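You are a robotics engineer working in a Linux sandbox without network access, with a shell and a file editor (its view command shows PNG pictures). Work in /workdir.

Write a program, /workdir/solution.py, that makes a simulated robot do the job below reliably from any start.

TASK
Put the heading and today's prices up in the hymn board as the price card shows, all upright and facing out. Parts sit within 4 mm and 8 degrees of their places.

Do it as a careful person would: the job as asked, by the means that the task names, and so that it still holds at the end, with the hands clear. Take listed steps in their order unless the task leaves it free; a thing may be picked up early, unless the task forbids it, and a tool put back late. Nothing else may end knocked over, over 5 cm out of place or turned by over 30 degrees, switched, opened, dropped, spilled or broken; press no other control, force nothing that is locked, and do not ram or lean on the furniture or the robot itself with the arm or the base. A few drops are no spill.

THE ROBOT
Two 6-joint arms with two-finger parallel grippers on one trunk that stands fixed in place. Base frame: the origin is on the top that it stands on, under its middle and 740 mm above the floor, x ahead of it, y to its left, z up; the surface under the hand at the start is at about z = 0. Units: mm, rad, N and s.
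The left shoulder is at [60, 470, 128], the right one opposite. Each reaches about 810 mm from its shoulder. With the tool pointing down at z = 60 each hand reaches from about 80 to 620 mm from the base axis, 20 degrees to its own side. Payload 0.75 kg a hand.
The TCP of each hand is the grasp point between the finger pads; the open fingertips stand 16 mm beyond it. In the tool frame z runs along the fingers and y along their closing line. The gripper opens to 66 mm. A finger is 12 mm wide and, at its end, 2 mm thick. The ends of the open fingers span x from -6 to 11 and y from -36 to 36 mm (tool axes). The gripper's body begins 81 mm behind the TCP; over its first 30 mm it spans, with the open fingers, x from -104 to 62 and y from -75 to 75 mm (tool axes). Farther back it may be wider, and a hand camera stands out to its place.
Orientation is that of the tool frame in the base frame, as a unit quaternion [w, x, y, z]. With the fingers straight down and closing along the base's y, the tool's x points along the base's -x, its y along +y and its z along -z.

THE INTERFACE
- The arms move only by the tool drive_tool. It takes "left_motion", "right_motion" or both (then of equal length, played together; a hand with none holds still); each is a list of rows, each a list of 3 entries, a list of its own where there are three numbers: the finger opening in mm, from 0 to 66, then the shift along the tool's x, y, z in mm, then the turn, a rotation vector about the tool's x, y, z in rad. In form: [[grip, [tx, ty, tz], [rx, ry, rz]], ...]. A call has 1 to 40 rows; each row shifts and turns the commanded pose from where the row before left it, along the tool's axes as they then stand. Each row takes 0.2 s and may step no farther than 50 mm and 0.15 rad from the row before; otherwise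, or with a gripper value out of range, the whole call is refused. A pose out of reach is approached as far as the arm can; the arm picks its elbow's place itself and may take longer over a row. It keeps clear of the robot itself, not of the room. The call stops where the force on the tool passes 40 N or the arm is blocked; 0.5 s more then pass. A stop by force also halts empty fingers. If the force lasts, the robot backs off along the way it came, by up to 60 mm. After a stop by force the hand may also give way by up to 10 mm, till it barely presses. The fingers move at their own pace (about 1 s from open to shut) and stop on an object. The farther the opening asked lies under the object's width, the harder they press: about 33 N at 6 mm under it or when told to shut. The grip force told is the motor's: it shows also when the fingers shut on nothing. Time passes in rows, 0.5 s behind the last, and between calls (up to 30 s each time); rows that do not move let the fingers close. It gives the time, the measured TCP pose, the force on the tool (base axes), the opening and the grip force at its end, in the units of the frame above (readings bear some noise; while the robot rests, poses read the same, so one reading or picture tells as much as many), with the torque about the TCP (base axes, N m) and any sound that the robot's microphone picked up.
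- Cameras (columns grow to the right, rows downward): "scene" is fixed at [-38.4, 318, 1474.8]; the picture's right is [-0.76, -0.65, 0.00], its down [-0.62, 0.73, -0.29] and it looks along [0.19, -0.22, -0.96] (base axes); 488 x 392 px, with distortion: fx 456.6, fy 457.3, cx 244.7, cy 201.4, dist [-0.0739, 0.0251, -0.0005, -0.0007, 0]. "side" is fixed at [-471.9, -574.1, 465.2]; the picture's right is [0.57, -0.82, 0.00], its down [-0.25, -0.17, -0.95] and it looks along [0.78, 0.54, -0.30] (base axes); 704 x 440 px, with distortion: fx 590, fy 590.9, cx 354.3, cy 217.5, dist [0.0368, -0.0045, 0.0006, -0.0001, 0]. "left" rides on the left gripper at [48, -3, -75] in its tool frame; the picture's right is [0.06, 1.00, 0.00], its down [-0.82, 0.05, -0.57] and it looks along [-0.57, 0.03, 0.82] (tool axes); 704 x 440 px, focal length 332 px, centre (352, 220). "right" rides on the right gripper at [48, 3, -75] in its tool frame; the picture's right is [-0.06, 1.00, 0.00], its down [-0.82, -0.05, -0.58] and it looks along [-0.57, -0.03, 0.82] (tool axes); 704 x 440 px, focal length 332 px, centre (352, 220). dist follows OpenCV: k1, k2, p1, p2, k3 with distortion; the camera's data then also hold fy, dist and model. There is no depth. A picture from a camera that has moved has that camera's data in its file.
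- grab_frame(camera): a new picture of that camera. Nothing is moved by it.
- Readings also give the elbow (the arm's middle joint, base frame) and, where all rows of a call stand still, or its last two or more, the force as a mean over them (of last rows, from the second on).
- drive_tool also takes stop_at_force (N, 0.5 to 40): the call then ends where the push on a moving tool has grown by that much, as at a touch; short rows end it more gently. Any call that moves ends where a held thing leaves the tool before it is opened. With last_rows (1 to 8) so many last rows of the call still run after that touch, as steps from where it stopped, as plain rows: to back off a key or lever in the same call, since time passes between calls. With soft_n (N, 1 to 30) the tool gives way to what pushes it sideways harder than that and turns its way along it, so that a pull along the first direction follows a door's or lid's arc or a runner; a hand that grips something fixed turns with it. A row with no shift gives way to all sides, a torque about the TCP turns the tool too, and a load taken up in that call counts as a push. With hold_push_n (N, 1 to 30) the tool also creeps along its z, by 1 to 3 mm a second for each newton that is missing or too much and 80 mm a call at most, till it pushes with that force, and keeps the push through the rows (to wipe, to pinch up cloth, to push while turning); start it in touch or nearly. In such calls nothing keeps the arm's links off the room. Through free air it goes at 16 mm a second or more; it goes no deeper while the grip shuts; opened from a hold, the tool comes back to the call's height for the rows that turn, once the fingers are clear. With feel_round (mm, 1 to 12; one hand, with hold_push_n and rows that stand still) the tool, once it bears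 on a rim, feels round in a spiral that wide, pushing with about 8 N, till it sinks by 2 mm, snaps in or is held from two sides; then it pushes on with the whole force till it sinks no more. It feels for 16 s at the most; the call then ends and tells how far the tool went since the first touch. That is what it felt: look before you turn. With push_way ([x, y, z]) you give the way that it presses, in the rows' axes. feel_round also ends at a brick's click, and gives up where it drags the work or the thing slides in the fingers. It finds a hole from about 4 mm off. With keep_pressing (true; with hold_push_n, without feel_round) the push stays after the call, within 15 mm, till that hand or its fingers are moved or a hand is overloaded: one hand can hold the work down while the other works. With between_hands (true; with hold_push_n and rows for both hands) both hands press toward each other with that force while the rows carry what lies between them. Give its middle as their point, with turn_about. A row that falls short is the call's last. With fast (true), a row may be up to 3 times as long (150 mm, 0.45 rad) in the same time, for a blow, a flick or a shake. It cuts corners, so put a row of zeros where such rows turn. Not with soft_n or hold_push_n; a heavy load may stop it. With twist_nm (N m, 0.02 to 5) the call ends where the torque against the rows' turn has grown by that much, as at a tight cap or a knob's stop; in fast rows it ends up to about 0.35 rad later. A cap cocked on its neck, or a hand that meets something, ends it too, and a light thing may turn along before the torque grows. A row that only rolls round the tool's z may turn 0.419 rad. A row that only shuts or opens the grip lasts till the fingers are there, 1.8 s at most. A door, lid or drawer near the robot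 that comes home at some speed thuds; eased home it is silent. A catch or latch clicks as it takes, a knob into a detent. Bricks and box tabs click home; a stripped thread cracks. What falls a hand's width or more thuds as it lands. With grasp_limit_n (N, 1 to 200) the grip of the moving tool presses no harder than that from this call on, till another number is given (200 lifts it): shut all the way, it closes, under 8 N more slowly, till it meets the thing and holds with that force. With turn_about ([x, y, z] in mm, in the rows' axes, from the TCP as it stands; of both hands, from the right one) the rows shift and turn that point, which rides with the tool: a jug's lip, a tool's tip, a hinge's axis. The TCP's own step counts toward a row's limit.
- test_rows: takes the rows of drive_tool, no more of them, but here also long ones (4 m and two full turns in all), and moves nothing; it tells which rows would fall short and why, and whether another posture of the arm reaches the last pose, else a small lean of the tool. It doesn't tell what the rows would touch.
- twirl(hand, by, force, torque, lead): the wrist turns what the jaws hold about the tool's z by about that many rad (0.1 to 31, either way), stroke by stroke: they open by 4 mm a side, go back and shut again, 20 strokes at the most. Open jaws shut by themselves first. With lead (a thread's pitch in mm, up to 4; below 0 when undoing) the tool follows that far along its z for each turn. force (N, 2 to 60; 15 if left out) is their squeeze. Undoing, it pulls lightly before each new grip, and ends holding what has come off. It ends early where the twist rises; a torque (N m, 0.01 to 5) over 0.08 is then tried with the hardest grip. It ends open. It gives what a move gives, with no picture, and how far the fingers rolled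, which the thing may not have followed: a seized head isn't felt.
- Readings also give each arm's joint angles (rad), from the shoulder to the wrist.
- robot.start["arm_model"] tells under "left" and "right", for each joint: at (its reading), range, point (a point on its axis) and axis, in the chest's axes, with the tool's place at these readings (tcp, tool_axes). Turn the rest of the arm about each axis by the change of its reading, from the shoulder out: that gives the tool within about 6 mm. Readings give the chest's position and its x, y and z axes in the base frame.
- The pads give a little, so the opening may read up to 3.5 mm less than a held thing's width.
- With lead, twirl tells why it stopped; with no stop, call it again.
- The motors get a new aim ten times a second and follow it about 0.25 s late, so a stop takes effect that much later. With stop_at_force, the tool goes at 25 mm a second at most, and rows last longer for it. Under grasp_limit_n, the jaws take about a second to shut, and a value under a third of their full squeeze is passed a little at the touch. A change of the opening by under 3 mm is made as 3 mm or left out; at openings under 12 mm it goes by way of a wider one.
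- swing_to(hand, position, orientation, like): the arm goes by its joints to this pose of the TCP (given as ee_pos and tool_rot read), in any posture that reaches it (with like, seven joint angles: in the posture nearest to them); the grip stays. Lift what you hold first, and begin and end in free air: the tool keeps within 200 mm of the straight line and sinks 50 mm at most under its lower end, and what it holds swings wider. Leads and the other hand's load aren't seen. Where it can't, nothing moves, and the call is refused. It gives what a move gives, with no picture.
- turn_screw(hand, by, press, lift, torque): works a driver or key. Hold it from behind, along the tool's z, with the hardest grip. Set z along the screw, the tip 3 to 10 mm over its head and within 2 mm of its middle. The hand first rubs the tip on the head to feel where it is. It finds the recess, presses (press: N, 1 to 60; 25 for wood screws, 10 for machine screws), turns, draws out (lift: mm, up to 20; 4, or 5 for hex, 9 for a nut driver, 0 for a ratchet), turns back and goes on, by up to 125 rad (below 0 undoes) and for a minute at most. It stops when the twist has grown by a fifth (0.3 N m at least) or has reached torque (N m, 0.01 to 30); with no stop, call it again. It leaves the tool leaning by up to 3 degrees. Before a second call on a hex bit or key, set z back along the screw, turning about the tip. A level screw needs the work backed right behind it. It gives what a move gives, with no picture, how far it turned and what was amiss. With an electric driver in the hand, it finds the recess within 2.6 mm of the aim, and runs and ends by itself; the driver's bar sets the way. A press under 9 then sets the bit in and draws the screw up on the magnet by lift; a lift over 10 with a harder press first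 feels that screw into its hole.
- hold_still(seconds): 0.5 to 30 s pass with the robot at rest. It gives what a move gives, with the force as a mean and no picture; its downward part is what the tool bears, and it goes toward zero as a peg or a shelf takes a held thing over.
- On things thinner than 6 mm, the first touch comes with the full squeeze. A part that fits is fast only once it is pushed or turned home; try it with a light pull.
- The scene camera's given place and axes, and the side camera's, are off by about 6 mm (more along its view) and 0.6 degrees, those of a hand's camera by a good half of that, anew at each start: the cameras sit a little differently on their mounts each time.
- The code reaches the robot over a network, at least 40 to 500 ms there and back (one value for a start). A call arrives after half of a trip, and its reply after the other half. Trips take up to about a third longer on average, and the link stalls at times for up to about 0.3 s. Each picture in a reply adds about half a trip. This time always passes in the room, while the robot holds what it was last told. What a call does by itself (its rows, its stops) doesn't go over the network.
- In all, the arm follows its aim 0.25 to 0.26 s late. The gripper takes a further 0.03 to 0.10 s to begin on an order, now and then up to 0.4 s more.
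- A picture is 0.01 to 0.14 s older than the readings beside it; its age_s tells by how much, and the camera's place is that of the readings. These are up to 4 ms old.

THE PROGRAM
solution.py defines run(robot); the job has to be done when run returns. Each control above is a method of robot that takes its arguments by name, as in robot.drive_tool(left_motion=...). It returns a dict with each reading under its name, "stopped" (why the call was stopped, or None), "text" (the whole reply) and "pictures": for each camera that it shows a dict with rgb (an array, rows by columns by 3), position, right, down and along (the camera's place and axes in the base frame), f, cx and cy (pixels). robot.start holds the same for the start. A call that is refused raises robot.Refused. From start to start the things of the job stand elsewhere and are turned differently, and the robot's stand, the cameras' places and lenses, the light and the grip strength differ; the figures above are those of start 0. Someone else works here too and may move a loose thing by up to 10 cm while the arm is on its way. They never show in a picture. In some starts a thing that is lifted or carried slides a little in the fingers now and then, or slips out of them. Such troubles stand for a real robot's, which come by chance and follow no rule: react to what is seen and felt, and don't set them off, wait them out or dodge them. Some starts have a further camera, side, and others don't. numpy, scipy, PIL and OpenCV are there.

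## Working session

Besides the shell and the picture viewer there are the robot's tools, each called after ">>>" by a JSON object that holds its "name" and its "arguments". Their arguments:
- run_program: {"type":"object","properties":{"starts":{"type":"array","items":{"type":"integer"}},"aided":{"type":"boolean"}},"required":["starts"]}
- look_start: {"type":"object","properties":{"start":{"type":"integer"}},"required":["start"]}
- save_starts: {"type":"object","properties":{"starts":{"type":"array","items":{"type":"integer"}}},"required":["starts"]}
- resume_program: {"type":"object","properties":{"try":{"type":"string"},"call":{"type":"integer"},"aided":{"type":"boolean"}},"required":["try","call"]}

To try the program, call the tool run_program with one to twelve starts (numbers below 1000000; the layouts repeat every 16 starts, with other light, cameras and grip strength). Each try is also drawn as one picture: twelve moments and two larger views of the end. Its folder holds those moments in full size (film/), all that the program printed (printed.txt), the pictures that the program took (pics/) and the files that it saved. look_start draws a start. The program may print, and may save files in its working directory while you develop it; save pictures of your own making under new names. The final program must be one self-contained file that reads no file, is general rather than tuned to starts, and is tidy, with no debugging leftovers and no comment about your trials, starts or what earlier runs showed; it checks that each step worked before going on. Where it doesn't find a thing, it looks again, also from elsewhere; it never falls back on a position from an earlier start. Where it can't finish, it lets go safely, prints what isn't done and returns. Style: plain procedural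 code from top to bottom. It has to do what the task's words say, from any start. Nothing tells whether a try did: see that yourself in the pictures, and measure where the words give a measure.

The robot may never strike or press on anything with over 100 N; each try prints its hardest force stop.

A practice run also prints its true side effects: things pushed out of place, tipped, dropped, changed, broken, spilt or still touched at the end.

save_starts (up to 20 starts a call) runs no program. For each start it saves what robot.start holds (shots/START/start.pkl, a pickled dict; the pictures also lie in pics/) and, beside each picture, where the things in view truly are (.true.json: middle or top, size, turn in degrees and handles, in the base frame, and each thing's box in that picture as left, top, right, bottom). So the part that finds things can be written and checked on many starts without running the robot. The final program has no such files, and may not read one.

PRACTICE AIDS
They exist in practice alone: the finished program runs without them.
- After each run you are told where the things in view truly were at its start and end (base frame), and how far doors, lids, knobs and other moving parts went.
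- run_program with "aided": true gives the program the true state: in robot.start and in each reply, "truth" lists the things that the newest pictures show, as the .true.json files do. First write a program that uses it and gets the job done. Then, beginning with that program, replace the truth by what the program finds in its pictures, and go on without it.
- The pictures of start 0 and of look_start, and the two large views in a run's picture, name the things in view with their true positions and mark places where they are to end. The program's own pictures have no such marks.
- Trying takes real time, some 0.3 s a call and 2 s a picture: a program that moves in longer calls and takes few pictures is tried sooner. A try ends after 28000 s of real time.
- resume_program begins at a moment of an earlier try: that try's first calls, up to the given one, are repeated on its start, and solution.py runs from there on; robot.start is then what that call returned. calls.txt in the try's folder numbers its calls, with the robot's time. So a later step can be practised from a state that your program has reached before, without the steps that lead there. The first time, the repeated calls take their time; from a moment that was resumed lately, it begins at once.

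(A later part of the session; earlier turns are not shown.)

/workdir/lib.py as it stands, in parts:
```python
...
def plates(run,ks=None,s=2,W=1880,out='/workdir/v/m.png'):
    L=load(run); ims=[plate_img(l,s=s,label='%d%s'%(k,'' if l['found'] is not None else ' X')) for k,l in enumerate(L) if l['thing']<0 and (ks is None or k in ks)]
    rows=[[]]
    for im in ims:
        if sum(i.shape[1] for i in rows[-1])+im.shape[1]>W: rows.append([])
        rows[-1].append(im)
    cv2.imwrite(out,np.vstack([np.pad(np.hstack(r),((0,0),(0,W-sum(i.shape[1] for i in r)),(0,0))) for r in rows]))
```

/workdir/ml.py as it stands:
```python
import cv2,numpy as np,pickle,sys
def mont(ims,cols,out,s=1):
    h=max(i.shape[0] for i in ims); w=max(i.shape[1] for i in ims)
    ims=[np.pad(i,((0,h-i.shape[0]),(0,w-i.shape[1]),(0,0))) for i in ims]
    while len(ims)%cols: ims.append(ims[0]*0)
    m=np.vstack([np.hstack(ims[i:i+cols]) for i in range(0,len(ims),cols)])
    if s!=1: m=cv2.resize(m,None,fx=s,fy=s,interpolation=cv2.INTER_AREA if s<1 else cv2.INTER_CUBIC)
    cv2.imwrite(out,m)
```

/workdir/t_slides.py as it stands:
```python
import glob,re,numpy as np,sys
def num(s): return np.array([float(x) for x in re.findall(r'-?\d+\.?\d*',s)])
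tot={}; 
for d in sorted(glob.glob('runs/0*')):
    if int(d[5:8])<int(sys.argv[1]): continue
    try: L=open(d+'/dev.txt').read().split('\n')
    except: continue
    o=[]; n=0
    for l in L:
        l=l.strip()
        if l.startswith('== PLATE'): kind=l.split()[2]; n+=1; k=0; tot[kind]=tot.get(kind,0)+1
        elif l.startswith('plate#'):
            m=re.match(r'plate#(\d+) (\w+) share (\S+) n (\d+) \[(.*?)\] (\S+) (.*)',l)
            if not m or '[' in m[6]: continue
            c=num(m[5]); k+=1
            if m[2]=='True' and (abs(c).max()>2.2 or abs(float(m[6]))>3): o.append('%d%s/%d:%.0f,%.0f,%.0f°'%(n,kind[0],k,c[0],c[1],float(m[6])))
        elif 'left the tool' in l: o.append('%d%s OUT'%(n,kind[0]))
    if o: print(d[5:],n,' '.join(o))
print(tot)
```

>>> {"name": "run_program", "arguments": {"starts": [147,100,101,102,103,106,107,108,110,111,112,113], "aided": true}}

```text
start 147: the program ran to its end; ended at 712 s after 467 calls; force stops 0; side effects: none; picture: runs/025_start147/film.png
truly, at the start (base frame, mm): hymn board middle [338.0, 60.0, 111.0], turned -88.0 degrees; heading board middle [403.0, 340.0, 50.0], turned -107.0 degrees; tea slat middle [355.0, 355.0, 38.0], turned -107.0 degrees; number eight tile middle [329.0, -175.0, 38.0], turned -68.0 degrees; number zero tile middle [295.0, -252.0, 38.0], turned -68.0 degrees; coffee slat middle [212.0, 399.0, 38.0], turned -107.0 degrees; number nine tile middle [261.0, -330.0, 38.0], turned -68.0 degrees; number five tile middle [351.0, -230.0, 38.0], turned -68.0 degrees; doughnut slat middle [307.0, 370.0, 38.0], turned -107.0 degrees; number six tile middle [273.0, -197.0, 38.0], turned -68.0 degrees; number five tile middle [217.0, -219.0, 38.0], turned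 -68.0 degrees; number three tile middle [239.0, -274.0, 38.0], turned -68.0 degrees; cocoa slat middle [259.0, 385.0, 38.0], turned -107.0 degrees; number rack middle [295.0, -252.0, 9.0], turned -68.0 degrees; slat rack middle [307.0, 370.0, 9.0], turned -107.0 degrees; number two tile middle [373.0, -286.0, 38.0], turned -68.0 degrees
truly, at the end (base frame, mm): hymn board middle [338.0, 60.0, 111.0], turned -88.0 degrees; heading board middle [413.0, 63.0, 212.0], turned -88.0 degrees; tea slat middle [360.0, 132.0, 148.0], turned -88.0 degrees; number eight tile middle [363.0, 35.0, 148.0], turned -88.0 degrees; number zero tile middle [366.0, -17.0, 148.0], turned -88.0 degrees; coffee slat middle [310.0, 130.0, 96.0], turned -88.0 degrees; number nine tile middle [313.0, 33.0, 96.0], turned -88.0 degrees; number five tile middle [266.0, -20.0, 44.0], turned -88.0 degrees; doughnut slat middle [261.0, 129.0, 44.0], turned -88.0 degrees; number six tile middle [264.0, 31.0, 44.0], turned -88.0 degrees; number five tile middle [316.0, -18.0, 96.0], turned -88.0 degrees; number three tile middle [240.0, -274.0, 38.0], turned -69.0 degrees; cocoa slat middle [259.0, 385.0, 38.0], turned -107.0 degrees; number rack middle [296.0, -252.0, 9.0], turned -69.0 degrees; number seven tile middle [318.0, -308.0, 38.0], turned -69.0 degrees; slat rack middle [306.0, 370.0, 9.0], turned -107.0 degrees
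place: the left hand doesn't get to its place
The heading and all prices are up.

start 100: the program ran to its end; ended at 711 s after 444 calls; force stops 0; side effects: none; picture: runs/025_start100/film.png
truly, at the start (base frame, mm): hymn board middle [325.0, 55.0, 111.0], turned -86.0 degrees; heading board middle [382.0, 348.0, 50.0], turned -92.0 degrees; tea slat middle [332.0, 350.0, 38.0], turned -92.0 degrees; number eight tile middle [314.0, -237.0, 38.0], turned -115.0 degrees; number zero tile middle [234.0, -265.0, 38.0], turned -115.0 degrees; coffee slat middle [182.0, 355.0, 38.0], turned -92.0 degrees; number nine tile middle [154.0, -294.0, 38.0], turned -115.0 degrees; number five tile middle [288.0, -291.0, 38.0], turned -115.0 degrees; doughnut slat middle [282.0, 351.0, 38.0], turned -92.0 degrees; number six tile middle [260.0, -211.0, 38.0], turned -115.0 degrees; number five tile middle [206.0, -185.0, 38.0], turned -115.0 degrees; number three tile middle [180.0, -240.0, 38.0], turned -115.0 degrees; number rack middle [234.0, -265.0, 9.0], turned -115.0 degrees; number seven tile middle [208.0, -320.0, 38.0], turned -115.0 degrees; number two tile middle [263.0, -345.0, 38.0], turned -115.0 degrees; price card middle [577.0, -282.0, 133.0], turned -87.0 degrees
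truly, at the end (base frame, mm): hymn board middle [325.0, 55.0, 111.0], turned -86.0 degrees; heading board middle [399.0, 60.0, 212.0], turned -86.0 degrees; tea slat middle [344.0, 129.0, 148.0], turned -86.0 degrees; number eight tile middle [351.0, 31.0, 148.0], turned -86.0 degrees; number zero tile middle [356.0, -20.0, 148.0], turned -86.0 degrees; coffee slat middle [294.0, 125.0, 96.0], turned -86.0 degrees; number nine tile middle [302.0, 28.0, 96.0], turned -86.0 degrees; number five tile middle [306.0, -24.0, 96.0], turned -86.0 degrees; doughnut slat middle [244.0, 122.0, 44.0], turned -86.0 degrees; number six tile middle [252.0, 24.0, 44.0], turned -86.0 degrees; number five tile middle [256.0, -28.0, 44.0], turned -86.0 degrees; number three tile middle [182.0, -240.0, 38.0], turned -116.0 degrees; number seven tile middle [210.0, -320.0, 38.0], turned -116.0 degrees; cocoa slat middle [231.0, 353.0, 38.0], turned -92.0 degrees; number rack middle [236.0, -266.0, 9.0], turned -116.0 degrees; number two tile middle [264.0, -346.0, 38.0], turned -116.0 degrees
The heading and all prices are up.

start 101: the program ran to its end; ended at 777 s after 436 calls; force stops 0; side effects: none; picture: runs/025_start101/film.png
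truly, at the start (base frame, mm): hymn board middle [243.0, 95.0, 111.0], turned -99.0 degrees; heading board middle [407.0, 433.0, 50.0], turned -83.0 degrees; tea slat middle [357.0, 427.0, 38.0], turned -83.0 degrees; number eight tile middle [318.0, -141.0, 38.0], turned -64.0 degrees; number zero tile middle [291.0, -222.0, 38.0], turned -64.0 degrees; coffee slat middle [208.0, 407.0, 38.0], turned -83.0 degrees; number nine tile middle [264.0, -302.0, 38.0], turned -64.0 degrees; number five tile middle [345.0, -195.0, 38.0], turned -64.0 degrees; doughnut slat middle [308.0, 420.0, 38.0], turned -83.0 degrees; number six tile middle [265.0, -168.0, 38.0], turned -64.0 degrees; number five tile middle [211.0, -194.0, 38.0], turned -64.0 degrees; number three tile middle [237.0, -248.0, 38.0], turned -64.0 degrees; number rack middle [291.0, -222.0, 9.0], turned -64.0 degrees; number two tile middle [371.0, -249.0, 38.0], turned -64.0 degrees; number seven tile middle [318.0, -276.0, 38.0], turned -64.0 degrees; cocoa slat middle [258.0, 414.0, 38.0], turned -83.0 degrees
truly, at the end (base frame, mm): hymn board middle [243.0, 95.0, 111.0], turned -99.0 degrees; heading board middle [317.0, 83.0, 212.0], turned -99.0 degrees; tea slat middle [279.0, 163.0, 148.0], turned -99.0 degrees; number eight tile middle [264.0, 67.0, 148.0], turned -99.0 degrees; number zero tile middle [256.0, 16.0, 148.0], turned -99.0 degrees; coffee slat middle [230.0, 170.0, 96.0], turned -99.0 degrees; number nine tile middle [215.0, 75.0, 96.0], turned -99.0 degrees; number five tile middle [156.0, 31.0, 44.0], turned -99.0 degrees; doughnut slat middle [180.0, 179.0, 44.0], turned -99.0 degrees; number six tile middle [165.0, 82.0, 44.0], turned -99.0 degrees; number five tile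 middle [206.0, 24.0, 96.0], turned -99.0 degrees; number three tile middle [238.0, -249.0, 38.0], turned -63.0 degrees; cocoa slat middle [258.0, 414.0, 38.0], turned -83.0 degrees; number rack middle [292.0, -222.0, 9.0], turned -63.0 degrees; number seven tile middle [319.0, -275.0, 38.0], turned -63.0 degrees; number two tile middle [372.0, -248.0, 38.0], turned -63.0 degrees
The heading and all prices are up.

start 102: the program ran to its end; ended at 657 s after 422 calls; force stops 0; side effects: none; picture: runs/025_start102/film.png
truly, at the start (base frame, mm): hymn board middle [286.0, 38.0, 111.0], turned -87.0 degrees; heading board middle [528.0, 356.0, 50.0], turned -81.0 degrees; tea slat middle [478.0, 348.0, 38.0], turned -81.0 degrees; number eight tile middle [252.0, -182.0, 38.0], turned -74.0 degrees; number zero tile middle [210.0, -256.0, 38.0], turned -74.0 degrees; coffee slat middle [330.0, 324.0, 38.0], turned -81.0 degrees; number nine tile middle [169.0, -330.0, 38.0], turned -74.0 degrees; number five tile middle [268.0, -240.0, 38.0], turned -74.0 degrees; doughnut slat middle [429.0, 340.0, 38.0], turned -81.0 degrees; number six tile middle [194.0, -199.0, 38.0], turned -74.0 degrees; number five tile middle [137.0, -215.0, 38.0], turned -74.0 degrees; cocoa slat middle [380.0, 332.0, 38.0], turned -81.0 degrees; number two tile middle [284.0, -298.0, 38.0], turned -74.0 degrees; number three tile middle [153.0, -272.0, 38.0], turned -74.0 degrees; number rack middle [210.0, -256.0, 9.0], turned -74.0 degrees; slat rack middle [429.0, 340.0, 9.0], turned -81.0 degrees
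truly, at the end (base frame, mm): hymn board middle [286.0, 38.0, 111.0], turned -87.0 degrees; heading board middle [362.0, 42.0, 212.0], turned -87.0 degrees; tea slat middle [307.0, 112.0, 148.0], turned -87.0 degrees; number eight tile middle [313.0, 15.0, 148.0], turned -87.0 degrees; number zero tile middle [315.0, -38.0, 148.0], turned -87.0 degrees; coffee slat middle [257.0, 109.0, 96.0], turned -87.0 degrees; number nine tile middle [262.0, 11.0, 96.0], turned -87.0 degrees; number five tile middle [266.0, -40.0, 96.0], turned -87.0 degrees; doughnut slat middle [208.0, 107.0, 44.0], turned -87.0 degrees; number six tile middle [213.0, 9.0, 44.0], turned -88.0 degrees; number five tile middle [216.0, -42.0, 44.0], turned -87.0 degrees; number three tile middle [152.0, -273.0, 38.0], turned -75.0 degrees; number seven tile middle [226.0, -315.0, 38.0], turned -75.0 degrees; number rack middle [210.0, -257.0, 9.0], turned -75.0 degrees; number two tile middle [284.0, -299.0, 38.0], turned -75.0 degrees; cocoa slat middle [379.0, 332.0, 38.0], turned -81.0 degrees
The heading and all prices are up.

start 103: the program ran to its end; ended at 843 s after 462 calls; force stops 0; side effects: none; picture: runs/025_start103/film.png
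truly, at the start (base frame, mm): hymn board middle [188.0, 108.0, 111.0], turned -83.0 degrees; heading board middle [407.0, 448.0, 50.0], turned -77.0 degrees; tea slat middle [358.0, 437.0, 38.0], turned -77.0 degrees; number eight tile middle [285.0, -169.0, 38.0], turned -113.0 degrees; number zero tile middle [206.0, -201.0, 38.0], turned -113.0 degrees; coffee slat middle [212.0, 404.0, 38.0], turned -77.0 degrees; number nine tile middle [127.0, -233.0, 38.0], turned -113.0 degrees; number five tile middle [261.0, -225.0, 38.0], turned -113.0 degrees; doughnut slat middle [309.0, 426.0, 38.0], turned -77.0 degrees; number six tile middle [229.0, -146.0, 38.0], turned -113.0 degrees; number five tile middle [174.0, -122.0, 38.0], turned -113.0 degrees; cocoa slat middle [261.0, 415.0, 38.0], turned -77.0 degrees; number two tile middle [238.0, -280.0, 38.0], turned -113.0 degrees; price card middle [523.0, -288.0, 133.0], turned -77.0 degrees; number seven tile middle [183.0, -256.0, 38.0], turned -113.0 degrees; slat rack middle [309.0, 426.0, 9.0], turned -77.0 degrees
truly, at the end (base frame, mm): hymn board middle [264.0, 94.0, 111.0], turned -86.0 degrees; heading board middle [340.0, 98.0, 212.0], turned -86.0 degrees; tea slat middle [285.0, 168.0, 148.0], turned -86.0 degrees; number eight tile middle [292.0, 70.0, 148.0], turned -86.0 degrees; number zero tile middle [295.0, 18.0, 148.0], turned -86.0 degrees; coffee slat middle [235.0, 163.0, 96.0], turned -86.0 degrees; number nine tile middle [241.0, 66.0, 96.0], turned -86.0 degrees; number five tile middle [195.0, 12.0, 44.0], turned -86.0 degrees; doughnut slat middle [185.0, 160.0, 44.0], turned -86.0 degrees; number six tile middle [191.0, 64.0, 44.0], turned -86.0 degrees; number five tile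 middle [245.0, 15.0, 96.0], turned -86.0 degrees; number three tile middle [151.0, -178.0, 38.0], turned -113.0 degrees; number seven tile middle [183.0, -257.0, 38.0], turned -113.0 degrees; number two tile middle [238.0, -280.0, 38.0], turned -113.0 degrees; number rack middle [206.0, -201.0, 9.0], turned -113.0 degrees; cocoa slat middle [260.0, 415.0, 38.0], turned -77.0 degrees
learn_arm: the board has been moved
The heading and all prices are up.

start 106: the program ran to its end; ended at 702 s after 421 calls; force stops 0; side effects: none; picture: runs/025_start106/film.png
truly, at the start (base frame, mm): hymn board middle [283.0, -64.0, 111.0], turned -91.0 degrees; heading board middle [308.0, 254.0, 50.0], turned -89.0 degrees; tea slat middle [258.0, 252.0, 38.0], turned -89.0 degrees; number eight tile middle [325.0, -280.0, 38.0], turned -84.0 degrees; number zero tile middle [272.0, -347.0, 38.0], turned -84.0 degrees; coffee slat middle [108.0, 249.0, 38.0], turned -89.0 degrees; number nine tile middle [219.0, -413.0, 38.0], turned -84.0 degrees; number five tile middle [332.0, -340.0, 38.0], turned -84.0 degrees; doughnut slat middle [208.0, 251.0, 38.0], turned -89.0 degrees; number six tile middle [266.0, -287.0, 38.0], turned -84.0 degrees; number five tile middle [206.0, -293.0, 38.0], turned -84.0 degrees; number two tile middle [338.0, -400.0, 38.0], turned -84.0 degrees; number three tile middle [212.0, -353.0, 38.0], turned -84.0 degrees; number seven tile middle [278.0, -406.0, 38.0], turned -84.0 degrees; number rack middle [272.0, -347.0, 9.0], turned -84.0 degrees; price card middle [510.0, -384.0, 133.0], turned -93.0 degrees
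truly, at the end (base frame, mm): hymn board middle [283.0, -64.0, 111.0], turned -91.0 degrees; heading board middle [358.0, -66.0, 212.0], turned -91.0 degrees; tea slat middle [310.0, 8.0, 148.0], turned -91.0 degrees; number eight tile middle [308.0, -90.0, 148.0], turned -91.0 degrees; number zero tile middle [307.0, -141.0, 148.0], turned -91.0 degrees; coffee slat middle [260.0, 8.0, 96.0], turned -91.0 degrees; number nine tile middle [258.0, -88.0, 96.0], turned -91.0 degrees; number five tile middle [257.0, -140.0, 96.0], turned -91.0 degrees; doughnut slat middle [210.0, 9.0, 44.0], turned -91.0 degrees; number six tile middle [208.0, -88.0, 44.0], turned -91.0 degrees; number five tile middle [207.0, -140.0, 44.0], turned -91.0 degrees; cocoa slat middle [158.0, 250.0, 38.0], turned -89.0 degrees; number three tile middle [213.0, -352.0, 38.0], turned -84.0 degrees; slat rack middle [208.0, 251.0, 9.0], turned -89.0 degrees; number rack middle [273.0, -347.0, 9.0], turned -84.0 degrees; number seven tile middle [278.0, -406.0, 38.0], turned -84.0 degrees
The heading and all prices are up.

start 107: the program ran to its end; ended at 753 s after 421 calls; force stops 0; side effects: none; picture: runs/025_start107/film.png
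truly, at the start (base frame, mm): hymn board middle [330.0, 52.0, 111.0], turned -81.0 degrees; heading board middle [411.0, 352.0, 50.0], turned -103.0 degrees; tea slat middle [362.0, 363.0, 38.0], turned -103.0 degrees; number eight tile middle [241.0, -188.0, 38.0], turned -80.0 degrees; number zero tile middle [192.0, -257.0, 38.0], turned -80.0 degrees; coffee slat middle [216.0, 397.0, 38.0], turned -103.0 degrees; number nine tile middle [143.0, -326.0, 38.0], turned -80.0 degrees; number five tile middle [251.0, -247.0, 38.0], turned -80.0 degrees; doughnut slat middle [313.0, 374.0, 38.0], turned -103.0 degrees; number six tile middle [182.0, -198.0, 38.0], turned -80.0 degrees; number five tile middle [123.0, -208.0, 38.0], turned -80.0 degrees; number two tile middle [261.0, -306.0, 38.0], turned -80.0 degrees; cocoa slat middle [264.0, 386.0, 38.0], turned -103.0 degrees; number rack middle [192.0, -257.0, 9.0], turned -80.0 degrees; slat rack middle [313.0, 374.0, 9.0], turned -103.0 degrees; number seven tile middle [202.0, -316.0, 38.0], turned -80.0 degrees
truly, at the end (base frame, mm): hymn board middle [330.0, 52.0, 111.0], turned -81.0 degrees; heading board middle [403.0, 64.0, 212.0], turned -81.0 degrees; tea slat middle [344.0, 126.0, 148.0], turned -81.0 degrees; number eight tile middle [358.0, 31.0, 148.0], turned -81.0 degrees; number zero tile middle [366.0, -20.0, 148.0], turned -81.0 degrees; coffee slat middle [294.0, 118.0, 96.0], turned -81.0 degrees; number nine tile middle [308.0, 23.0, 96.0], turned -81.0 degrees; number five tile middle [317.0, -28.0, 96.0], turned -81.0 degrees; doughnut slat middle [245.0, 111.0, 44.0], turned -81.0 degrees; number six tile middle [260.0, 15.0, 44.0], turned -81.0 degrees; number five tile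 middle [267.0, -35.0, 44.0], turned -81.0 degrees; number three tile middle [132.0, -267.0, 38.0], turned -80.0 degrees; number seven tile middle [201.0, -316.0, 38.0], turned -80.0 degrees; number rack middle [191.0, -257.0, 9.0], turned -80.0 degrees; number two tile middle [260.0, -306.0, 38.0], turned -80.0 degrees; cocoa slat middle [263.0, 386.0, 38.0], turned -103.0 degrees
The heading and all prices are up.

start 108: the program ran to its end; ended at 740 s after 427 calls; force stops 0; side effects: none; picture: runs/025_start108/film.png
truly, at the start (base frame, mm): hymn board middle [282.0, -44.0, 111.0], turned -84.0 degrees; heading board middle [435.0, 251.0, 50.0], turned -110.0 degrees; tea slat middle [389.0, 268.0, 38.0], turned -110.0 degrees; number eight tile middle [358.0, -295.0, 38.0], turned -73.0 degrees; number zero tile middle [318.0, -370.0, 38.0], turned -73.0 degrees; coffee slat middle [248.0, 320.0, 38.0], turned -110.0 degrees; number nine tile middle [279.0, -445.0, 38.0], turned -73.0 degrees; number five tile middle [376.0, -352.0, 38.0], turned -73.0 degrees; doughnut slat middle [342.0, 286.0, 38.0], turned -110.0 degrees; number six tile middle [301.0, -312.0, 38.0], turned -73.0 degrees; number five tile middle [243.0, -330.0, 38.0], turned -73.0 degrees; cocoa slat middle [295.0, 303.0, 38.0], turned -110.0 degrees; number three tile middle [261.0, -387.0, 38.0], turned -73.0 degrees; number rack middle [318.0, -370.0, 9.0], turned -73.0 degrees; number seven tile middle [336.0, -427.0, 38.0], turned -73.0 degrees; number two tile middle [393.0, -410.0, 38.0], turned -73.0 degrees
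truly, at the end (base frame, mm): hymn board middle [282.0, -44.0, 111.0], turned -84.0 degrees; heading board middle [356.0, -36.0, 212.0], turned -84.0 degrees; tea slat middle [299.0, 29.0, 148.0], turned -84.0 degrees; number eight tile middle [310.0, -66.0, 148.0], turned -84.0 degrees; number zero tile middle [315.0, -118.0, 148.0], turned -84.0 degrees; coffee slat middle [249.0, 24.0, 96.0], turned -84.0 degrees; number nine tile middle [260.0, -73.0, 96.0], turned -84.0 degrees; number five tile middle [266.0, -124.0, 96.0], turned -83.0 degrees; doughnut slat middle [199.0, 19.0, 44.0], turned -84.0 degrees; number six tile middle [210.0, -78.0, 44.0], turned -84.0 degrees; number five tile middle [216.0, -129.0, 44.0], turned -83.0 degrees; number three tile middle [260.0, -388.0, 38.0], turned -73.0 degrees; cocoa slat middle [295.0, 303.0, 38.0], turned -110.0 degrees; number rack middle [317.0, -370.0, 9.0], turned -73.0 degrees; slat rack middle [342.0, 286.0, 9.0], turned -110.0 degrees
The heading and all prices are up.

start 110: the program ran to its end; ended at 622 s after 417 calls; force stops 0; side effects: none; picture: runs/025_start110/film.png
truly, at the start (base frame, mm): hymn board middle [249.0, -3.0, 111.0], turned -92.0 degrees; heading board middle [373.0, 338.0, 50.0], turned -72.0 degrees; tea slat middle [325.0, 323.0, 38.0], turned -72.0 degrees; number eight tile middle [261.0, -229.0, 38.0], turned -56.0 degrees; number zero tile middle [244.0, -312.0, 38.0], turned -56.0 degrees; coffee slat middle [182.0, 277.0, 38.0], turned -72.0 degrees; number nine tile middle [228.0, -395.0, 38.0], turned -56.0 degrees; number five tile middle [294.0, -279.0, 38.0], turned -56.0 degrees; doughnut slat middle [278.0, 308.0, 38.0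], turned -72.0 degrees; number six tile middle [211.0, -262.0, 38.0], turned -56.0 degrees; number five tile middle [161.0, -296.0, 38.0], turned -56.0 degrees; number two tile middle [328.0, -329.0, 38.0], turned -56.0 degrees; number seven tile middle [278.0, -362.0, 38.0], turned -56.0 degrees; number rack middle [244.0, -312.0, 9.0], turned -56.0 degrees; number three tile middle [195.0, -345.0, 38.0], turned -56.0 degrees; cocoa slat middle [230.0, 293.0, 38.0], turned -72.0 degrees
truly, at the end (base frame, mm): hymn board middle [249.0, -3.0, 111.0], turned -92.0 degrees; heading board middle [324.0, -5.0, 212.0], turned -92.0 degrees; tea slat middle [275.0, 68.0, 148.0], turned -92.0 degrees; number eight tile middle [274.0, -29.0, 148.0], turned -91.0 degrees; number zero tile middle [272.0, -80.0, 148.0], turned -92.0 degrees; coffee slat middle [226.0, 69.0, 96.0], turned -92.0 degrees; number nine tile middle [224.0, -27.0, 96.0], turned -91.0 degrees; number five tile middle [172.0, -78.0, 44.0], turned -92.0 degrees; doughnut slat middle [176.0, 70.0, 44.0], turned -91.0 degrees; number six tile middle [173.0, -27.0, 44.0], turned -92.0 degrees; number five tile middle [222.0, -79.0, 96.0], turned -91.0 degrees; number three tile middle [194.0, -346.0, 38.0], turned -56.0 degrees; cocoa slat middle [230.0, 293.0, 38.0], turned -72.0 degrees; number rack middle [244.0, -313.0, 9.0], turned -56.0 degrees; number seven tile middle [277.0, -363.0, 38.0], turned -56.0 degrees; slat rack middle [278.0, 308.0, 9.0], turned -72.0 degrees
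The heading and all prices are up.

start 111: the program ran to its end; ended at 769 s after 438 calls; force stops 0; side effects: none; picture: runs/025_start111/film.png
truly, at the start (base frame, mm): hymn board middle [297.0, 59.0, 111.0], turned -85.0 degrees; heading board middle [451.0, 396.0, 50.0], turned -81.0 degrees; tea slat middle [401.0, 388.0, 38.0], turned -81.0 degrees; number eight tile middle [387.0, -207.0, 38.0], turned -82.0 degrees; number zero tile middle [336.0, -275.0, 38.0], turned -82.0 degrees; coffee slat middle [253.0, 364.0, 38.0], turned -81.0 degrees; number nine tile middle [284.0, -342.0, 38.0], turned -82.0 degrees; number five tile middle [395.0, -267.0, 38.0], turned -82.0 degrees; doughnut slat middle [352.0, 380.0, 38.0], turned -81.0 degrees; number six tile middle [328.0, -215.0, 38.0], turned -82.0 degrees; number five tile middle [268.0, -224.0, 38.0], turned -82.0 degrees; number three tile middle [276.0, -283.0, 38.0], turned -82.0 degrees; number rack middle [336.0, -275.0, 9.0], turned -82.0 degrees; number seven tile middle [344.0, -334.0, 38.0], turned -82.0 degrees; number two tile middle [403.0, -326.0, 38.0], turned -82.0 degrees; cocoa slat middle [303.0, 372.0, 38.0], turned -81.0 degrees
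truly, at the end (base frame, mm): hymn board middle [297.0, 59.0, 111.0], turned -85.0 degrees; heading board middle [372.0, 65.0, 212.0], turned -85.0 degrees; tea slat middle [315.0, 133.0, 148.0], turned -85.0 degrees; number eight tile middle [325.0, 37.0, 148.0], turned -85.0 degrees; number zero tile middle [329.0, -16.0, 148.0], turned -85.0 degrees; coffee slat middle [266.0, 128.0, 96.0], turned -85.0 degrees; number nine tile middle [275.0, 32.0, 96.0], turned -84.0 degrees; number five tile middle [280.0, -19.0, 96.0], turned -84.0 degrees; doughnut slat middle [216.0, 123.0, 44.0], turned -85.0 degrees; number six tile middle [226.0, 27.0, 44.0], turned -85.0 degrees; number five tile middle [230.0, -24.0, 44.0], turned -84.0 degrees; number three tile middle [277.0, -283.0, 38.0], turned -83.0 degrees; cocoa slat middle [303.0, 372.0, 38.0], turned -81.0 degrees; number seven tile middle [344.0, -334.0, 38.0], turned -82.0 degrees; number rack middle [336.0, -275.0, 9.0], turned -83.0 degrees
The heading and all prices are up.

start 112: the program ran to its end; ended at 649 s after 419 calls; force stops 0; side effects: none; picture: runs/025_start112/film.png
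truly, at the start (base frame, mm): hymn board middle [247.0, 48.0, 111.0], turned -90.0 degrees; heading board middle [422.0, 335.0, 50.0], turned -116.0 degrees; tea slat middle [377.0, 358.0, 38.0], turned -116.0 degrees; number eight tile middle [297.0, -199.0, 38.0], turned -75.0 degrees; number zero tile middle [254.0, -272.0, 38.0], turned -75.0 degrees; coffee slat middle [243.0, 424.0, 38.0], turned -116.0 degrees; number nine tile middle [211.0, -345.0, 38.0], turned -75.0 degrees; number five tile middle [312.0, -257.0, 38.0], turned -75.0 degrees; doughnut slat middle [332.0, 380.0, 38.0], turned -116.0 degrees; number six tile middle [239.0, -214.0, 38.0], turned -75.0 degrees; number five tile middle [181.0, -229.0, 38.0], turned -75.0 degrees; number two tile middle [327.0, -315.0, 38.0], turned -75.0 degrees; number rack middle [254.0, -272.0, 9.0], turned -75.0 degrees; number three tile middle [196.0, -287.0, 38.0], turned -75.0 degrees; number seven tile middle [269.0, -330.0, 38.0], turned -75.0 degrees; price card middle [546.0, -310.0, 133.0], turned -108.0 degrees
truly, at the end (base frame, mm): hymn board middle [247.0, 48.0, 111.0], turned -90.0 degrees; heading board middle [322.0, 47.0, 212.0], turned -90.0 degrees; tea slat middle [272.0, 119.0, 148.0], turned -90.0 degrees; number eight tile middle [272.0, 23.0, 148.0], turned -90.0 degrees; number zero tile middle [272.0, -29.0, 148.0], turned -90.0 degrees; coffee slat middle [221.0, 120.0, 96.0], turned -90.0 degrees; number nine tile middle [222.0, 22.0, 96.0], turned -90.0 degrees; number five tile middle [222.0, -29.0, 96.0], turned -90.0 degrees; doughnut slat middle [172.0, 120.0, 44.0], turned -90.0 degrees; number six tile middle [171.0, 22.0, 44.0], turned -89.0 degrees; number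 five tile middle [172.0, -30.0, 44.0], turned -89.0 degrees; number three tile middle [195.0, -288.0, 38.0], turned -75.0 degrees; number seven tile middle [268.0, -331.0, 38.0], turned -75.0 degrees; number rack middle [253.0, -273.0, 9.0], turned -75.0 degrees; number two tile middle [326.0, -316.0, 38.0], turned -75.0 degrees; cocoa slat middle [287.0, 402.0, 38.0], turned -116.0 degrees
The heading and all prices are up.

start 113: the program ran to its end; ended at 856 s after 477 calls; force stops 0; side effects: none; picture: runs/025_start113/film.png
truly, at the start (base frame, mm): hymn board middle [253.0, -49.0, 111.0], turned -94.0 degrees; heading board middle [378.0, 243.0, 50.0], turned -89.0 degrees; tea slat middle [328.0, 242.0, 38.0], turned -89.0 degrees; number eight tile middle [363.0, -295.0, 38.0], turned -91.0 degrees; number zero tile middle [302.0, -354.0, 38.0], turned -91.0 degrees; coffee slat middle [178.0, 239.0, 38.0], turned -89.0 degrees; number nine tile middle [241.0, -413.0, 38.0], turned -91.0 degrees; number five tile middle [362.0, -355.0, 38.0], turned -91.0 degrees; doughnut slat middle [278.0, 241.0, 38.0], turned -89.0 degrees; number six tile middle [303.0, -294.0, 38.0], turned -91.0 degrees; number five tile middle [243.0, -293.0, 38.0], turned -91.0 degrees; number three tile middle [242.0, -353.0, 38.0], turned -91.0 degrees; number seven tile middle [301.0, -414.0, 38.0], turned -91.0 degrees; number two tile middle [361.0, -415.0, 38.0], turned -91.0 degrees; number rack middle [302.0, -354.0, 9.0], turned -91.0 degrees; price card middle [604.0, -451.0, 133.0], turned -93.0 degrees
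truly, at the end (base frame, mm): hymn board middle [253.0, -49.0, 111.0], turned -94.0 degrees; heading board middle [327.0, -53.0, 212.0], turned -94.0 degrees; tea slat middle [282.0, 22.0, 148.0], turned -94.0 degrees; number eight tile middle [276.0, -76.0, 148.0], turned -94.0 degrees; number zero tile middle [272.0, -126.0, 148.0], turned -94.0 degrees; coffee slat middle [232.0, 24.0, 96.0], turned -94.0 degrees; number nine tile middle [226.0, -72.0, 96.0], turned -94.0 degrees; number five tile middle [222.0, -124.0, 96.0], turned -93.0 degrees; doughnut slat middle [183.0, 28.0, 44.0], turned -94.0 degrees; number six tile middle [176.0, -68.0, 44.0], turned -93.0 degrees; number five tile middle [172.0, -121.0, 44.0], turned -94.0 degrees; cocoa slat middle [228.0, 240.0, 38.0], turned -89.0 degrees; number three tile middle [241.0, -354.0, 38.0], turned -91.0 degrees; slat rack middle [278.0, 241.0, 9.0], turned -89.0 degrees; number rack middle [301.0, -355.0, 9.0], turned -91.0 degrees; number seven tile middle [301.0, -414.0, 38.0], turned -91.0 degrees
place: the other hand's camera doesn't show the plate
place: the other hand's camera doesn't show the plate
The heading and all prices are up.
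```

```bash
cd /workdir && python rep2.py 025 14; python t_slides.py 25; head -12 runs/025_start147/dev.txt | cut -c1-420
```

```text
## 025_start100 10 slides [] Cv 1.9 Cz -9..-0 F12
    p5 ins1 C[-8.4  1.8 -0.9] D[ 2.2 -0.8  0.4  9.7]
    p5 ins2 C[-6.2 -0.4 -0.1] D[ -0.8 -13.4 -13.2   5. ]
## 025_start101 10 slides ['-0,-5,0°', '-1,-8,2°'] Cv 1.2 Cz -8..-5 F11
## 025_start102 10 slides [] Cv 0.7 Cz -8..-5 F9
## 025_start103 10 slides ['1,-5,-1°', '0,-7,2°', '-1,-12,2°'] Cv 1.0 Cz -8..-5 F9
    p0 MOVED hymn board [188.0, 108.0, 111.0] -83.0 [264.0, 94.0, 111.0] -86.0 call 15
    p0 PRINT learn_arm: the board has been moved
## 025_start106 10 slides ['-1,-5,1°'] Cv 0.8 Cz -7..-5 F10
## 025_start107 10 slides ['-1,-5,2°', '0,-7,2°', '1,-7,-1°'] Cv 0.7 Cz -7..-5 F14
    p9 ins1 C[ 4.7  0.3 -6.9] D[  0.6 -11.3  -9.9  13.9]
## 025_start108 10 slides [] Cv 0.7 Cz -9..-5 F10
## 025_start110 10 slides [] Cv 1.0 Cz -8..-3 F12
## 025_start111 10 slides [] Cv 0.6 Cz -8..-4 F15
    p9 ins1 C[ 5.4  0.4 -6.1] D[  0.5 -10.3  -8.9  14.9]
## 025_start112 10 slides ['0,-4,-1°', '-0,-3,0°', '-0,-11,-0°'] Cv 0.9 Cz -7..-4 F11
## 025_start113 10 slides ['0,-4,-0°', '-1,-6,1°', '-1,-30,1°'] Cv 0.8 Cz -7..-5 F10
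    p10 track#120 right hymn board 0 False share 0.63 n 238 sur 0.8 at [ 82.  -90.6 336.1] jump [0. 0. 0.] [
    p10 #121 False 0.69 n145 e[0. 0. 0.]
    p10 PRINT place: the other hand's camera doesn't show the plate
    p10 #127 False 0.66 n136 e[0. 0. 0.]
    p10 PRINT place: the other hand's camera doesn't show the plate
    p10 #133 True 0.76 n160 e[-0.4 -1.2 -0.2]
## 025_start147 10 slides [] Cv 0.7 Cz -10..-2 F9
    p0 !! REFUSED swing_to 2 it found no way there; nothing moved {'hand': 'right', 'position': [273.459418
    p10 PRINT place: the left hand doesn't get to its place
025_start101 10 2t/1:-0,-5,0° 9s/1:-1,-8,2°
025_start103 10 1t/1:1,-5,-1° 7s/1:0,-7,2° 10h/1:-1,-12,2°
025_start106 10 7s/1:-1,-5,1°
025_start107 10 7s/1:-1,-5,2° 8s/1:0,-7,2° 9s/2:-0,-4,0° 10h/1:1,-7,-1°
025_start111 10 9s/2:-0,-5,1°
025_start112 10 1t/1:0,-4,-1° 2t/1:-0,-3,0° 5t/1:-0,-11,-0°
025_start113 10 5t/1:0,-4,-0° 9s/1:-1,-6,1° 10h/3:2,-30,-2°
{'tile': 72, 'slat': 36, 'heading': 12}
    swing left moved [-1.   1.1 36.7] mrad [-1.  -6.7  4.1  2.7 -0.4 -2. ] way [0 0 0 0 0 0]
    !! REFUSED swing_to 2 it found no way there; nothing moved {'hand': 'right', 'position': [273.4594182755238, -89.08764271416332, 350.31097669194816], 'orientation': [0.003293201715454288, -0.003993347910552203, 0.9999745721998861, 0.0049053999410477375], 'like': [1.0604027109608667, 0.6205935427398858, 0.0, 0.16144327971318462, -0.00039677912374003215, 2.3479976284456656, 1.051436690485288]}
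    swing right moved [0. 0. 0.] mrad [  -0.  -240.5  575.     0.1 -333.8    0.1] way [0 0 0 0 0 0]
scene hymn board [330.   57.5 -87. ] 0.45 0.50 call 3
scene slat rack [307.5  72.5 -87. ] 0.32 0.35 call 3
scene number rack [ 287.5 -252.5  -69. ] 0.69 0.76 call 3
scene price card [ 477.5 -202.5  -92. ] 0.90 0.93 call 3
    drive left 26 miss mm [ 1.8 -0.9 -0.3] mrad [-6.4 -1.8  2.9 -2.1 -6.2 -4.4] way [ 1 -1  1 -1 -1 -1] F [-0.2 -3.2  3.6] op 66.0 call 4
    swing left moved [-1.1  0.7  0.2] mrad [-4.9 -4.3  4.2  2.3 -6.7 -8.1] way [ 1 -1  1 -1 -1 -1]
    drive right 28 miss mm [-0.3 -0.4  5.1] mrad [ 18.1 -10.8  -7.  -19.8  -2.7  11.9] way [ 1 -1  1 -1 -1 -1] F [0.1 2.9 2.7] op 66.0 call 6
    swing right moved [-1.4 -1.4 -2.6] mrad [ 15.1 -12.4   2.   -7.9  -4.3   4.8] way [ 1 -1  1 -1 -1 -1]
scene hymn board [332.5  55.  -88. ] 0.60 0.67 call 8
```

```bash
cd /workdir && grep -A45 "== PLATE heading" runs/025_start113/dev.txt | grep -v swing | cut -c1-200; echo; grep -A32 "== PLATE heading" runs/025_start147/dev.txt | cut -c1-200; python -c "
from lib import *
plates('025_start113',[121,127,133,136,138],s=3)"
```

```text
== PLATE heading [  0. 100.] -> [  0.  75. 168.] tilt 45 call 387
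    drive left 30 miss mm [1.1 0.2 0.3] mrad [ 1.9 -2.9  0.3 -4.1 -8.9  1.5] way [-1  1  1  1 -1 -1] F [1.5 0.5 3.3] op 65.8 call 388
  track#116 left slat rack 0 True share 1.00 n 136 sur 0.8 at [  0.1 101.6 137.6] jump [ 0.2  0.6 -0.4] [-0.  -0.1  0.2]
    drive left 3 miss mm [ 1.4  0.  -0.2] mrad [-0.6  2.5 -2.6  0.2 -2.6 -1.4] way [-1  1  1  1 -1 -1] F [1.4 0.2 3.4] op 27.8 call 392
    drive left 4 miss mm [0.5 0.1 0.8] mrad [ 1.4 -5.3  2.7  0.4 -7.8  3. ] way [-1  1  1  1 -1 -1] F [ 1.8 -0.4  2.9] op 27.8 call 393
  track#117 left slat rack 0 True share 0.96 n 72 sur 1.3 at [ -0.5 100.6  76.7] jump [-0.4  0.1 -0.1] [ 0.1  0.1 -0.2]
    drive left 9 miss mm [ 0.6  1.5 -1.2] mrad [-1.   0.4 -0.5 -9.8 -3.5  6.6] way [-1 -1 -1 -1  1  1] F [-1.1  0.  -4.7] op 5.0 call 397
    drive right 6 miss mm [-0.9 -1.1  0.9] mrad [ 0.7 -4.7 -0.7  5.7  1.5  1.4] way [-1 -1  1  1  1 -1] F [-1.5  4.8  2.1] op 65.8 call 399
  track#118 right hymn board 0 True share 0.99 n 411 sur 1.9 at [ 81.1 -91.1 336.3] jump [-0.6  0.7 -0.7] [ 0.1 -0.  -0.1]
    drive left 29 miss mm [-4.1  0.5  4.3] mrad [  6.5 -11.7   5.5  -3.7  -1.3   7.3] way [ 1  1 -1 -1 -1  1] F [-2.6  3.6 -2.3] op 5.0 call 402
  track#119 left hymn board 0 True share 0.99 n 120 sur 0.5 at [  0.8  62.6 285.9] jump [ 0.6 -0.6 -0.3] [-0.1 -0.1 -0.1]
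    HELD not seen
  track#120 right hymn board 0 False share 0.63 n 238 sur 0.8 at [ 82.  -90.6 336.1] jump [0. 0. 0.] [0. 0. 0.]
  plate#121 False share 0.69 n 145 [ -0.6 -29.8] 0.6 not seen
PRINT place: the other hand's camera doesn't show the plate
scene hymn board None 0.18 0.23 call 406
    drive right 15 miss mm [ 0.3 -2.2  1.8] mrad [ -0.6 -12.    3.    1.1  -0.6   2.4] way [ 1 -1  1  1  1 -1] F [-0.1  3.9  4.1] op 65.8 call 407
    drive left 26 miss mm [-0.5 -0.1 -0.4] mrad [ 2.4  0.3  1.2 -0.5 -1.4  5.1] way [ 1 -1  1 -1  1  1] F [ 0.3 -4.6  3.2] op 5.0 call 410
scene hymn board None 0.26 0.31 call 412
scene hymn board None 0.26 0.31 call 413
    drive left 20 miss mm [-1.8  0.5 -0.3] mrad [ 0.7 -2.8  3.8  7.1 -0.5 -2.5] way [-1  1 -1 -1 -1  1] F [-1.1 10.  -6.2] op 5.0 call 414
  track#122 left hymn board 60 True share 0.99 n 466 sur 0.7 at [-51.9 -83.9 270.6] jump [-0.9  0.1 -0.4] [ 0.4 -0.3 -0.1]
    HELD not seen
    drive right 23 miss mm [ 0.3 -1.2 -0.6] mrad [ -4.7  -2.6   4.9   3.1  -1.3 -11.9] way [-1  1  1  1 -1 -1] F [-1.6  1.8  2.1] op 65.8 call 418
scene hymn board None 0.18 0.23 call 421
scene number rack None 0.15 0.20 call 421
  track#123 right hymn board 60 True share 0.99 n 842 sur 0.7 at [128.6   1.3 247.8] jump [ 0.  -2.  -2.8] [-0.2 -0.5  0.4]
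    drive right 30 miss mm [-1.6 -0.9 -1.7] mrad [ 3.3 -2.4  4.4  6.1  1.5 -3.6] way [ 1  1 -1 -1  1  1] F [ 2.  -2.6 -2.4] op 65.8 call 422
  track#124 right hymn board 0 True share 0.95 n 430 sur 1.3 at [ 129.8 -104.2  352.2] jump [0.3 1.8 0.9] [ 0.   0.5 -0.2]
    drive left 19 miss mm [-1.9  0.8  2.5] mrad [ 1.  -4.7 -0.4  2.1  5.3 -2.8] way [-1  1 -1  1 -1 -1] F [-5.7  6.5 -3. ] op 5.0 call 425
  track#125 left hymn board 0 True share 0.99 n 119 sur 0.8 at [  0.5  64.7 287.1] jump [ 1.5 -0.6  0.6] [-0.3 -0.1 -0. ]
    HELD not seen
  track#126 right hymn board 0 True share 0.77 n 353 sur 0.9 at [ 129.6 -104.   353.2] jump [0.1 0.2 0.2] [-0.1  0.1 -0. ]
  plate#127 False share 0.66 n 136 [  1.9 -28.5] -0.8 not seen
PRINT place: the other hand's camera doesn't show the plate
scene hymn board None 0.22 0.26 call 429
    drive right 60 miss mm [0.7 1.5 0.3] mrad [ 0.6 -7.2  4.5  1.3 -1.4 -2.9] way [-1 -1 -1  1  1 -1] F [ 1.9  1.6 -3.5] op 65.8 call 431

== PLATE heading [  0. 100.] -> [  0.  75. 168.] tilt 35 call 395
    drive left 29 miss mm [ 0.6  0.9 -1.6] mrad [ 1.3  1.1  1.2 -7.4 -6.3  3.5] way [-1  1  1  1 -1 -1] F [ 1.1 -0.2  2.9] op 66.0 call 396
    swing left moved [-0.1  0.  -0.1] mrad [ 0.8  2.   0.9 -6.4 -5.   2.8] way [-1  1  1  1 -1 -1]
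  track#116 left slat rack 0 True share 0.95 n 99 sur 1.1 at [ -1.  100.9 135.5] jump [-0.1  0.7 -0.6] [ 0.1 -0.   0.2]
    drive left 3 miss mm [ 0.7  1.2 -2.4] mrad [-0.6  2.5  2.6 -5.2 -8.8 -1.8] way [ 1  1  1  1 -1 -1] F [0.9 0.4 2.2] op 28.1 call 400
    drive left 4 miss mm [ 1.   0.5 -0.4] mrad [ 0.2  1.6 -2.8 -3.8 -1.9  2. ] way [ 1  1  1  1 -1 -1] F [1.5 1.1 3. ] op 28.1 call 401
    drive left 1 miss mm [-0.9  0.1 -0.2] mrad [ 0.1  1.3 -0.7 -1.8  4.9  0.4] way [ 1 -1  1  1  1 -1] F [ 5.5 -0.5 -0.6] op 28.1 call 402
  track#117 left slat rack 0 True share 0.92 n 41 sur 0.5 at [ 0.6 99.2 75.9] jump [0.4 0.  0.1] [-0. -0. -0.]
    drive left 9 miss mm [ 1.5 -0.2  0.6] mrad [ 0.4  1.4 -5.  -0.6 -0.3 -6.8] way [ 1 -1 -1 -1  1  1] F [-0.1  0.7 -4.2] op 4.9 call 406
    drive right 6 miss mm [-2.   0.7  1.1] mrad [ 4.6  2.  -7.1  1.1  6.8  9.4] way [-1 -1  1  1 -1 -1] F [0.7 7.8 3.3] op 66.0 call 408
    swing right moved [ 0.  -0.4 -0.4] mrad [ 3.8 -1.2 -1.5  2.1  2.1  8.8] way [-1 -1  1  1 -1 -1]
  track#118 right hymn board 0 True share 0.99 n 426 sur 1.4 at [ 81.  -92.7 335. ] jump [ 0.4  0.7 -0.8] [-0.  -0.1 -0.2]
    drive left 29 miss mm [0.8 3.1 4.9] mrad [-4.5 -9.9  0.3 -2.6  1.3 -2.7] way [ 1  1 -1 -1 -1 -1] F [-6.3  8.  -5.6] op 4.9 call 411
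    swing left moved [ 0.2 -1.7  0.8] mrad [-2.9 -6.9 -5.4 -0.8 -0.6 -2.4] way [ 1  1 -1 -1 -1 -1]
  track#119 left hymn board 0 True share 0.98 n 207 sur 0.8 at [ -0.9  68.1 289.1] jump [-0.6  0.1 -0.5] [-0.   0.2  0.2]
    HELD heading board true-est [ 0.2 -0.3  0.5] yaw -0 tilt 1
  track#120 right hymn board 0 True share 0.99 n 424 sur 1.4 at [ 81.7 -92.6 335.2] jump [-0.3 -0.2  0.2] [0.  0.  0.1]
  plate#121 True share 1.00 n 216 [0.2 0.1] 0.0 heading board true-est [-0.  -0.3  0.4] tilt 1/0.7
    drive left 3 miss mm [-3.2  0.3  1.3] mrad [ 3.3 -7.4  6.5  0.2  2.6  4.7] way [-1 -1  1  1 -1 -1] F [ 7.5 -7.3  3.3] op 4.9 call 415
  track#122 left hymn board 0 True share 0.98 n 204 sur 0.7 at [  0.3  71.9 271.5] jump [-0.1  0.1  0.6] [ 0.  -0.   0.1]
    HELD heading board true-est [0.2 0.2 0. ] yaw -0 tilt 4
    drive left 2 miss mm [-1.9  0.5  0. ] mrad [ 0.2 -6.5 11.   5.5 -3.7 -3.5] way [-1  1  1  1 -1 -1] F [ 0.9 -1.4  2.8] op 4.9 call 417
    drive left 1 miss mm [-0.8  1.2  0.8] mrad [-0.3 -4.2  2.5 -2.3  3.1  1.8] way [-1  1 -1 -1  1  1] F [-6.4  6.1 -5.4] op 4.9 call 418
    drive left 1 miss mm [0.5 0.1 2.1] mrad [ 0.3 -1.  -5.5 -4.   1.8  0.5] way [-1  1 -1  1 -1 -1] F [-4.   3.2 -2.3] op 4.9 call 419
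    drive left 1 miss mm [-0.5  0.5 -3.2] mrad [-0.4  2.1  5.1  0.4  1.7 -2.6] way [-1  1  1  1 -1 -1] F [-2.3  2.1 -0.2] op 4.9 call 420
    drive left 1 miss mm [ 1.6 -0.2  2.5] mrad [-3.   2.  -9.   3.6  2.1 -2.2] way [-1 -1 -1  1 -1  1] F [ 1.5 -1.6 -2.4] op 4.9 call 421
    drive left 1 miss mm [1.9 0.8 3.8] mrad [-3.3 -4.1 -3.4  0.5 -4.2 -2. ] way [ 1 -1  1 -1 -1  1] F [ 9.  -6.8  1.7] op 4.9 call 422
PRINT place: the left hand doesn't get to its place
scene slat rack None 0.14 0.20 call 423
    drive right 18 miss mm [-0.2  0.1  2. ] mrad [ -0.8   4.  -10.1   1.7   9.4   4.6] way [ 1 -1  1  1  1 -1] F [-0.6  3.1  3.1] op 66.0 call 424
    swing right moved [-0.1 -0.4 -0.4] mrad [-0.3  2.5 -7.7  2.   8.5  0.8] way [ 1 -1  1  1  1 -1]
    drive left 27 miss mm [ 0.1 -1.6  0.2] mrad [-5.9  1.7 -1.3  4.9 -6.1 -1.1] way [ 1 -1  1 -1  1  1] F [ 0.7 -3.4  2. ] op 4.9 call 427
    swing left moved [-0.1  1.3 -0.2] mrad [-4.5 -0.7  0.6  4.9 -2.7  0.2] way [ 1 -1  1 -1  1  1]
```

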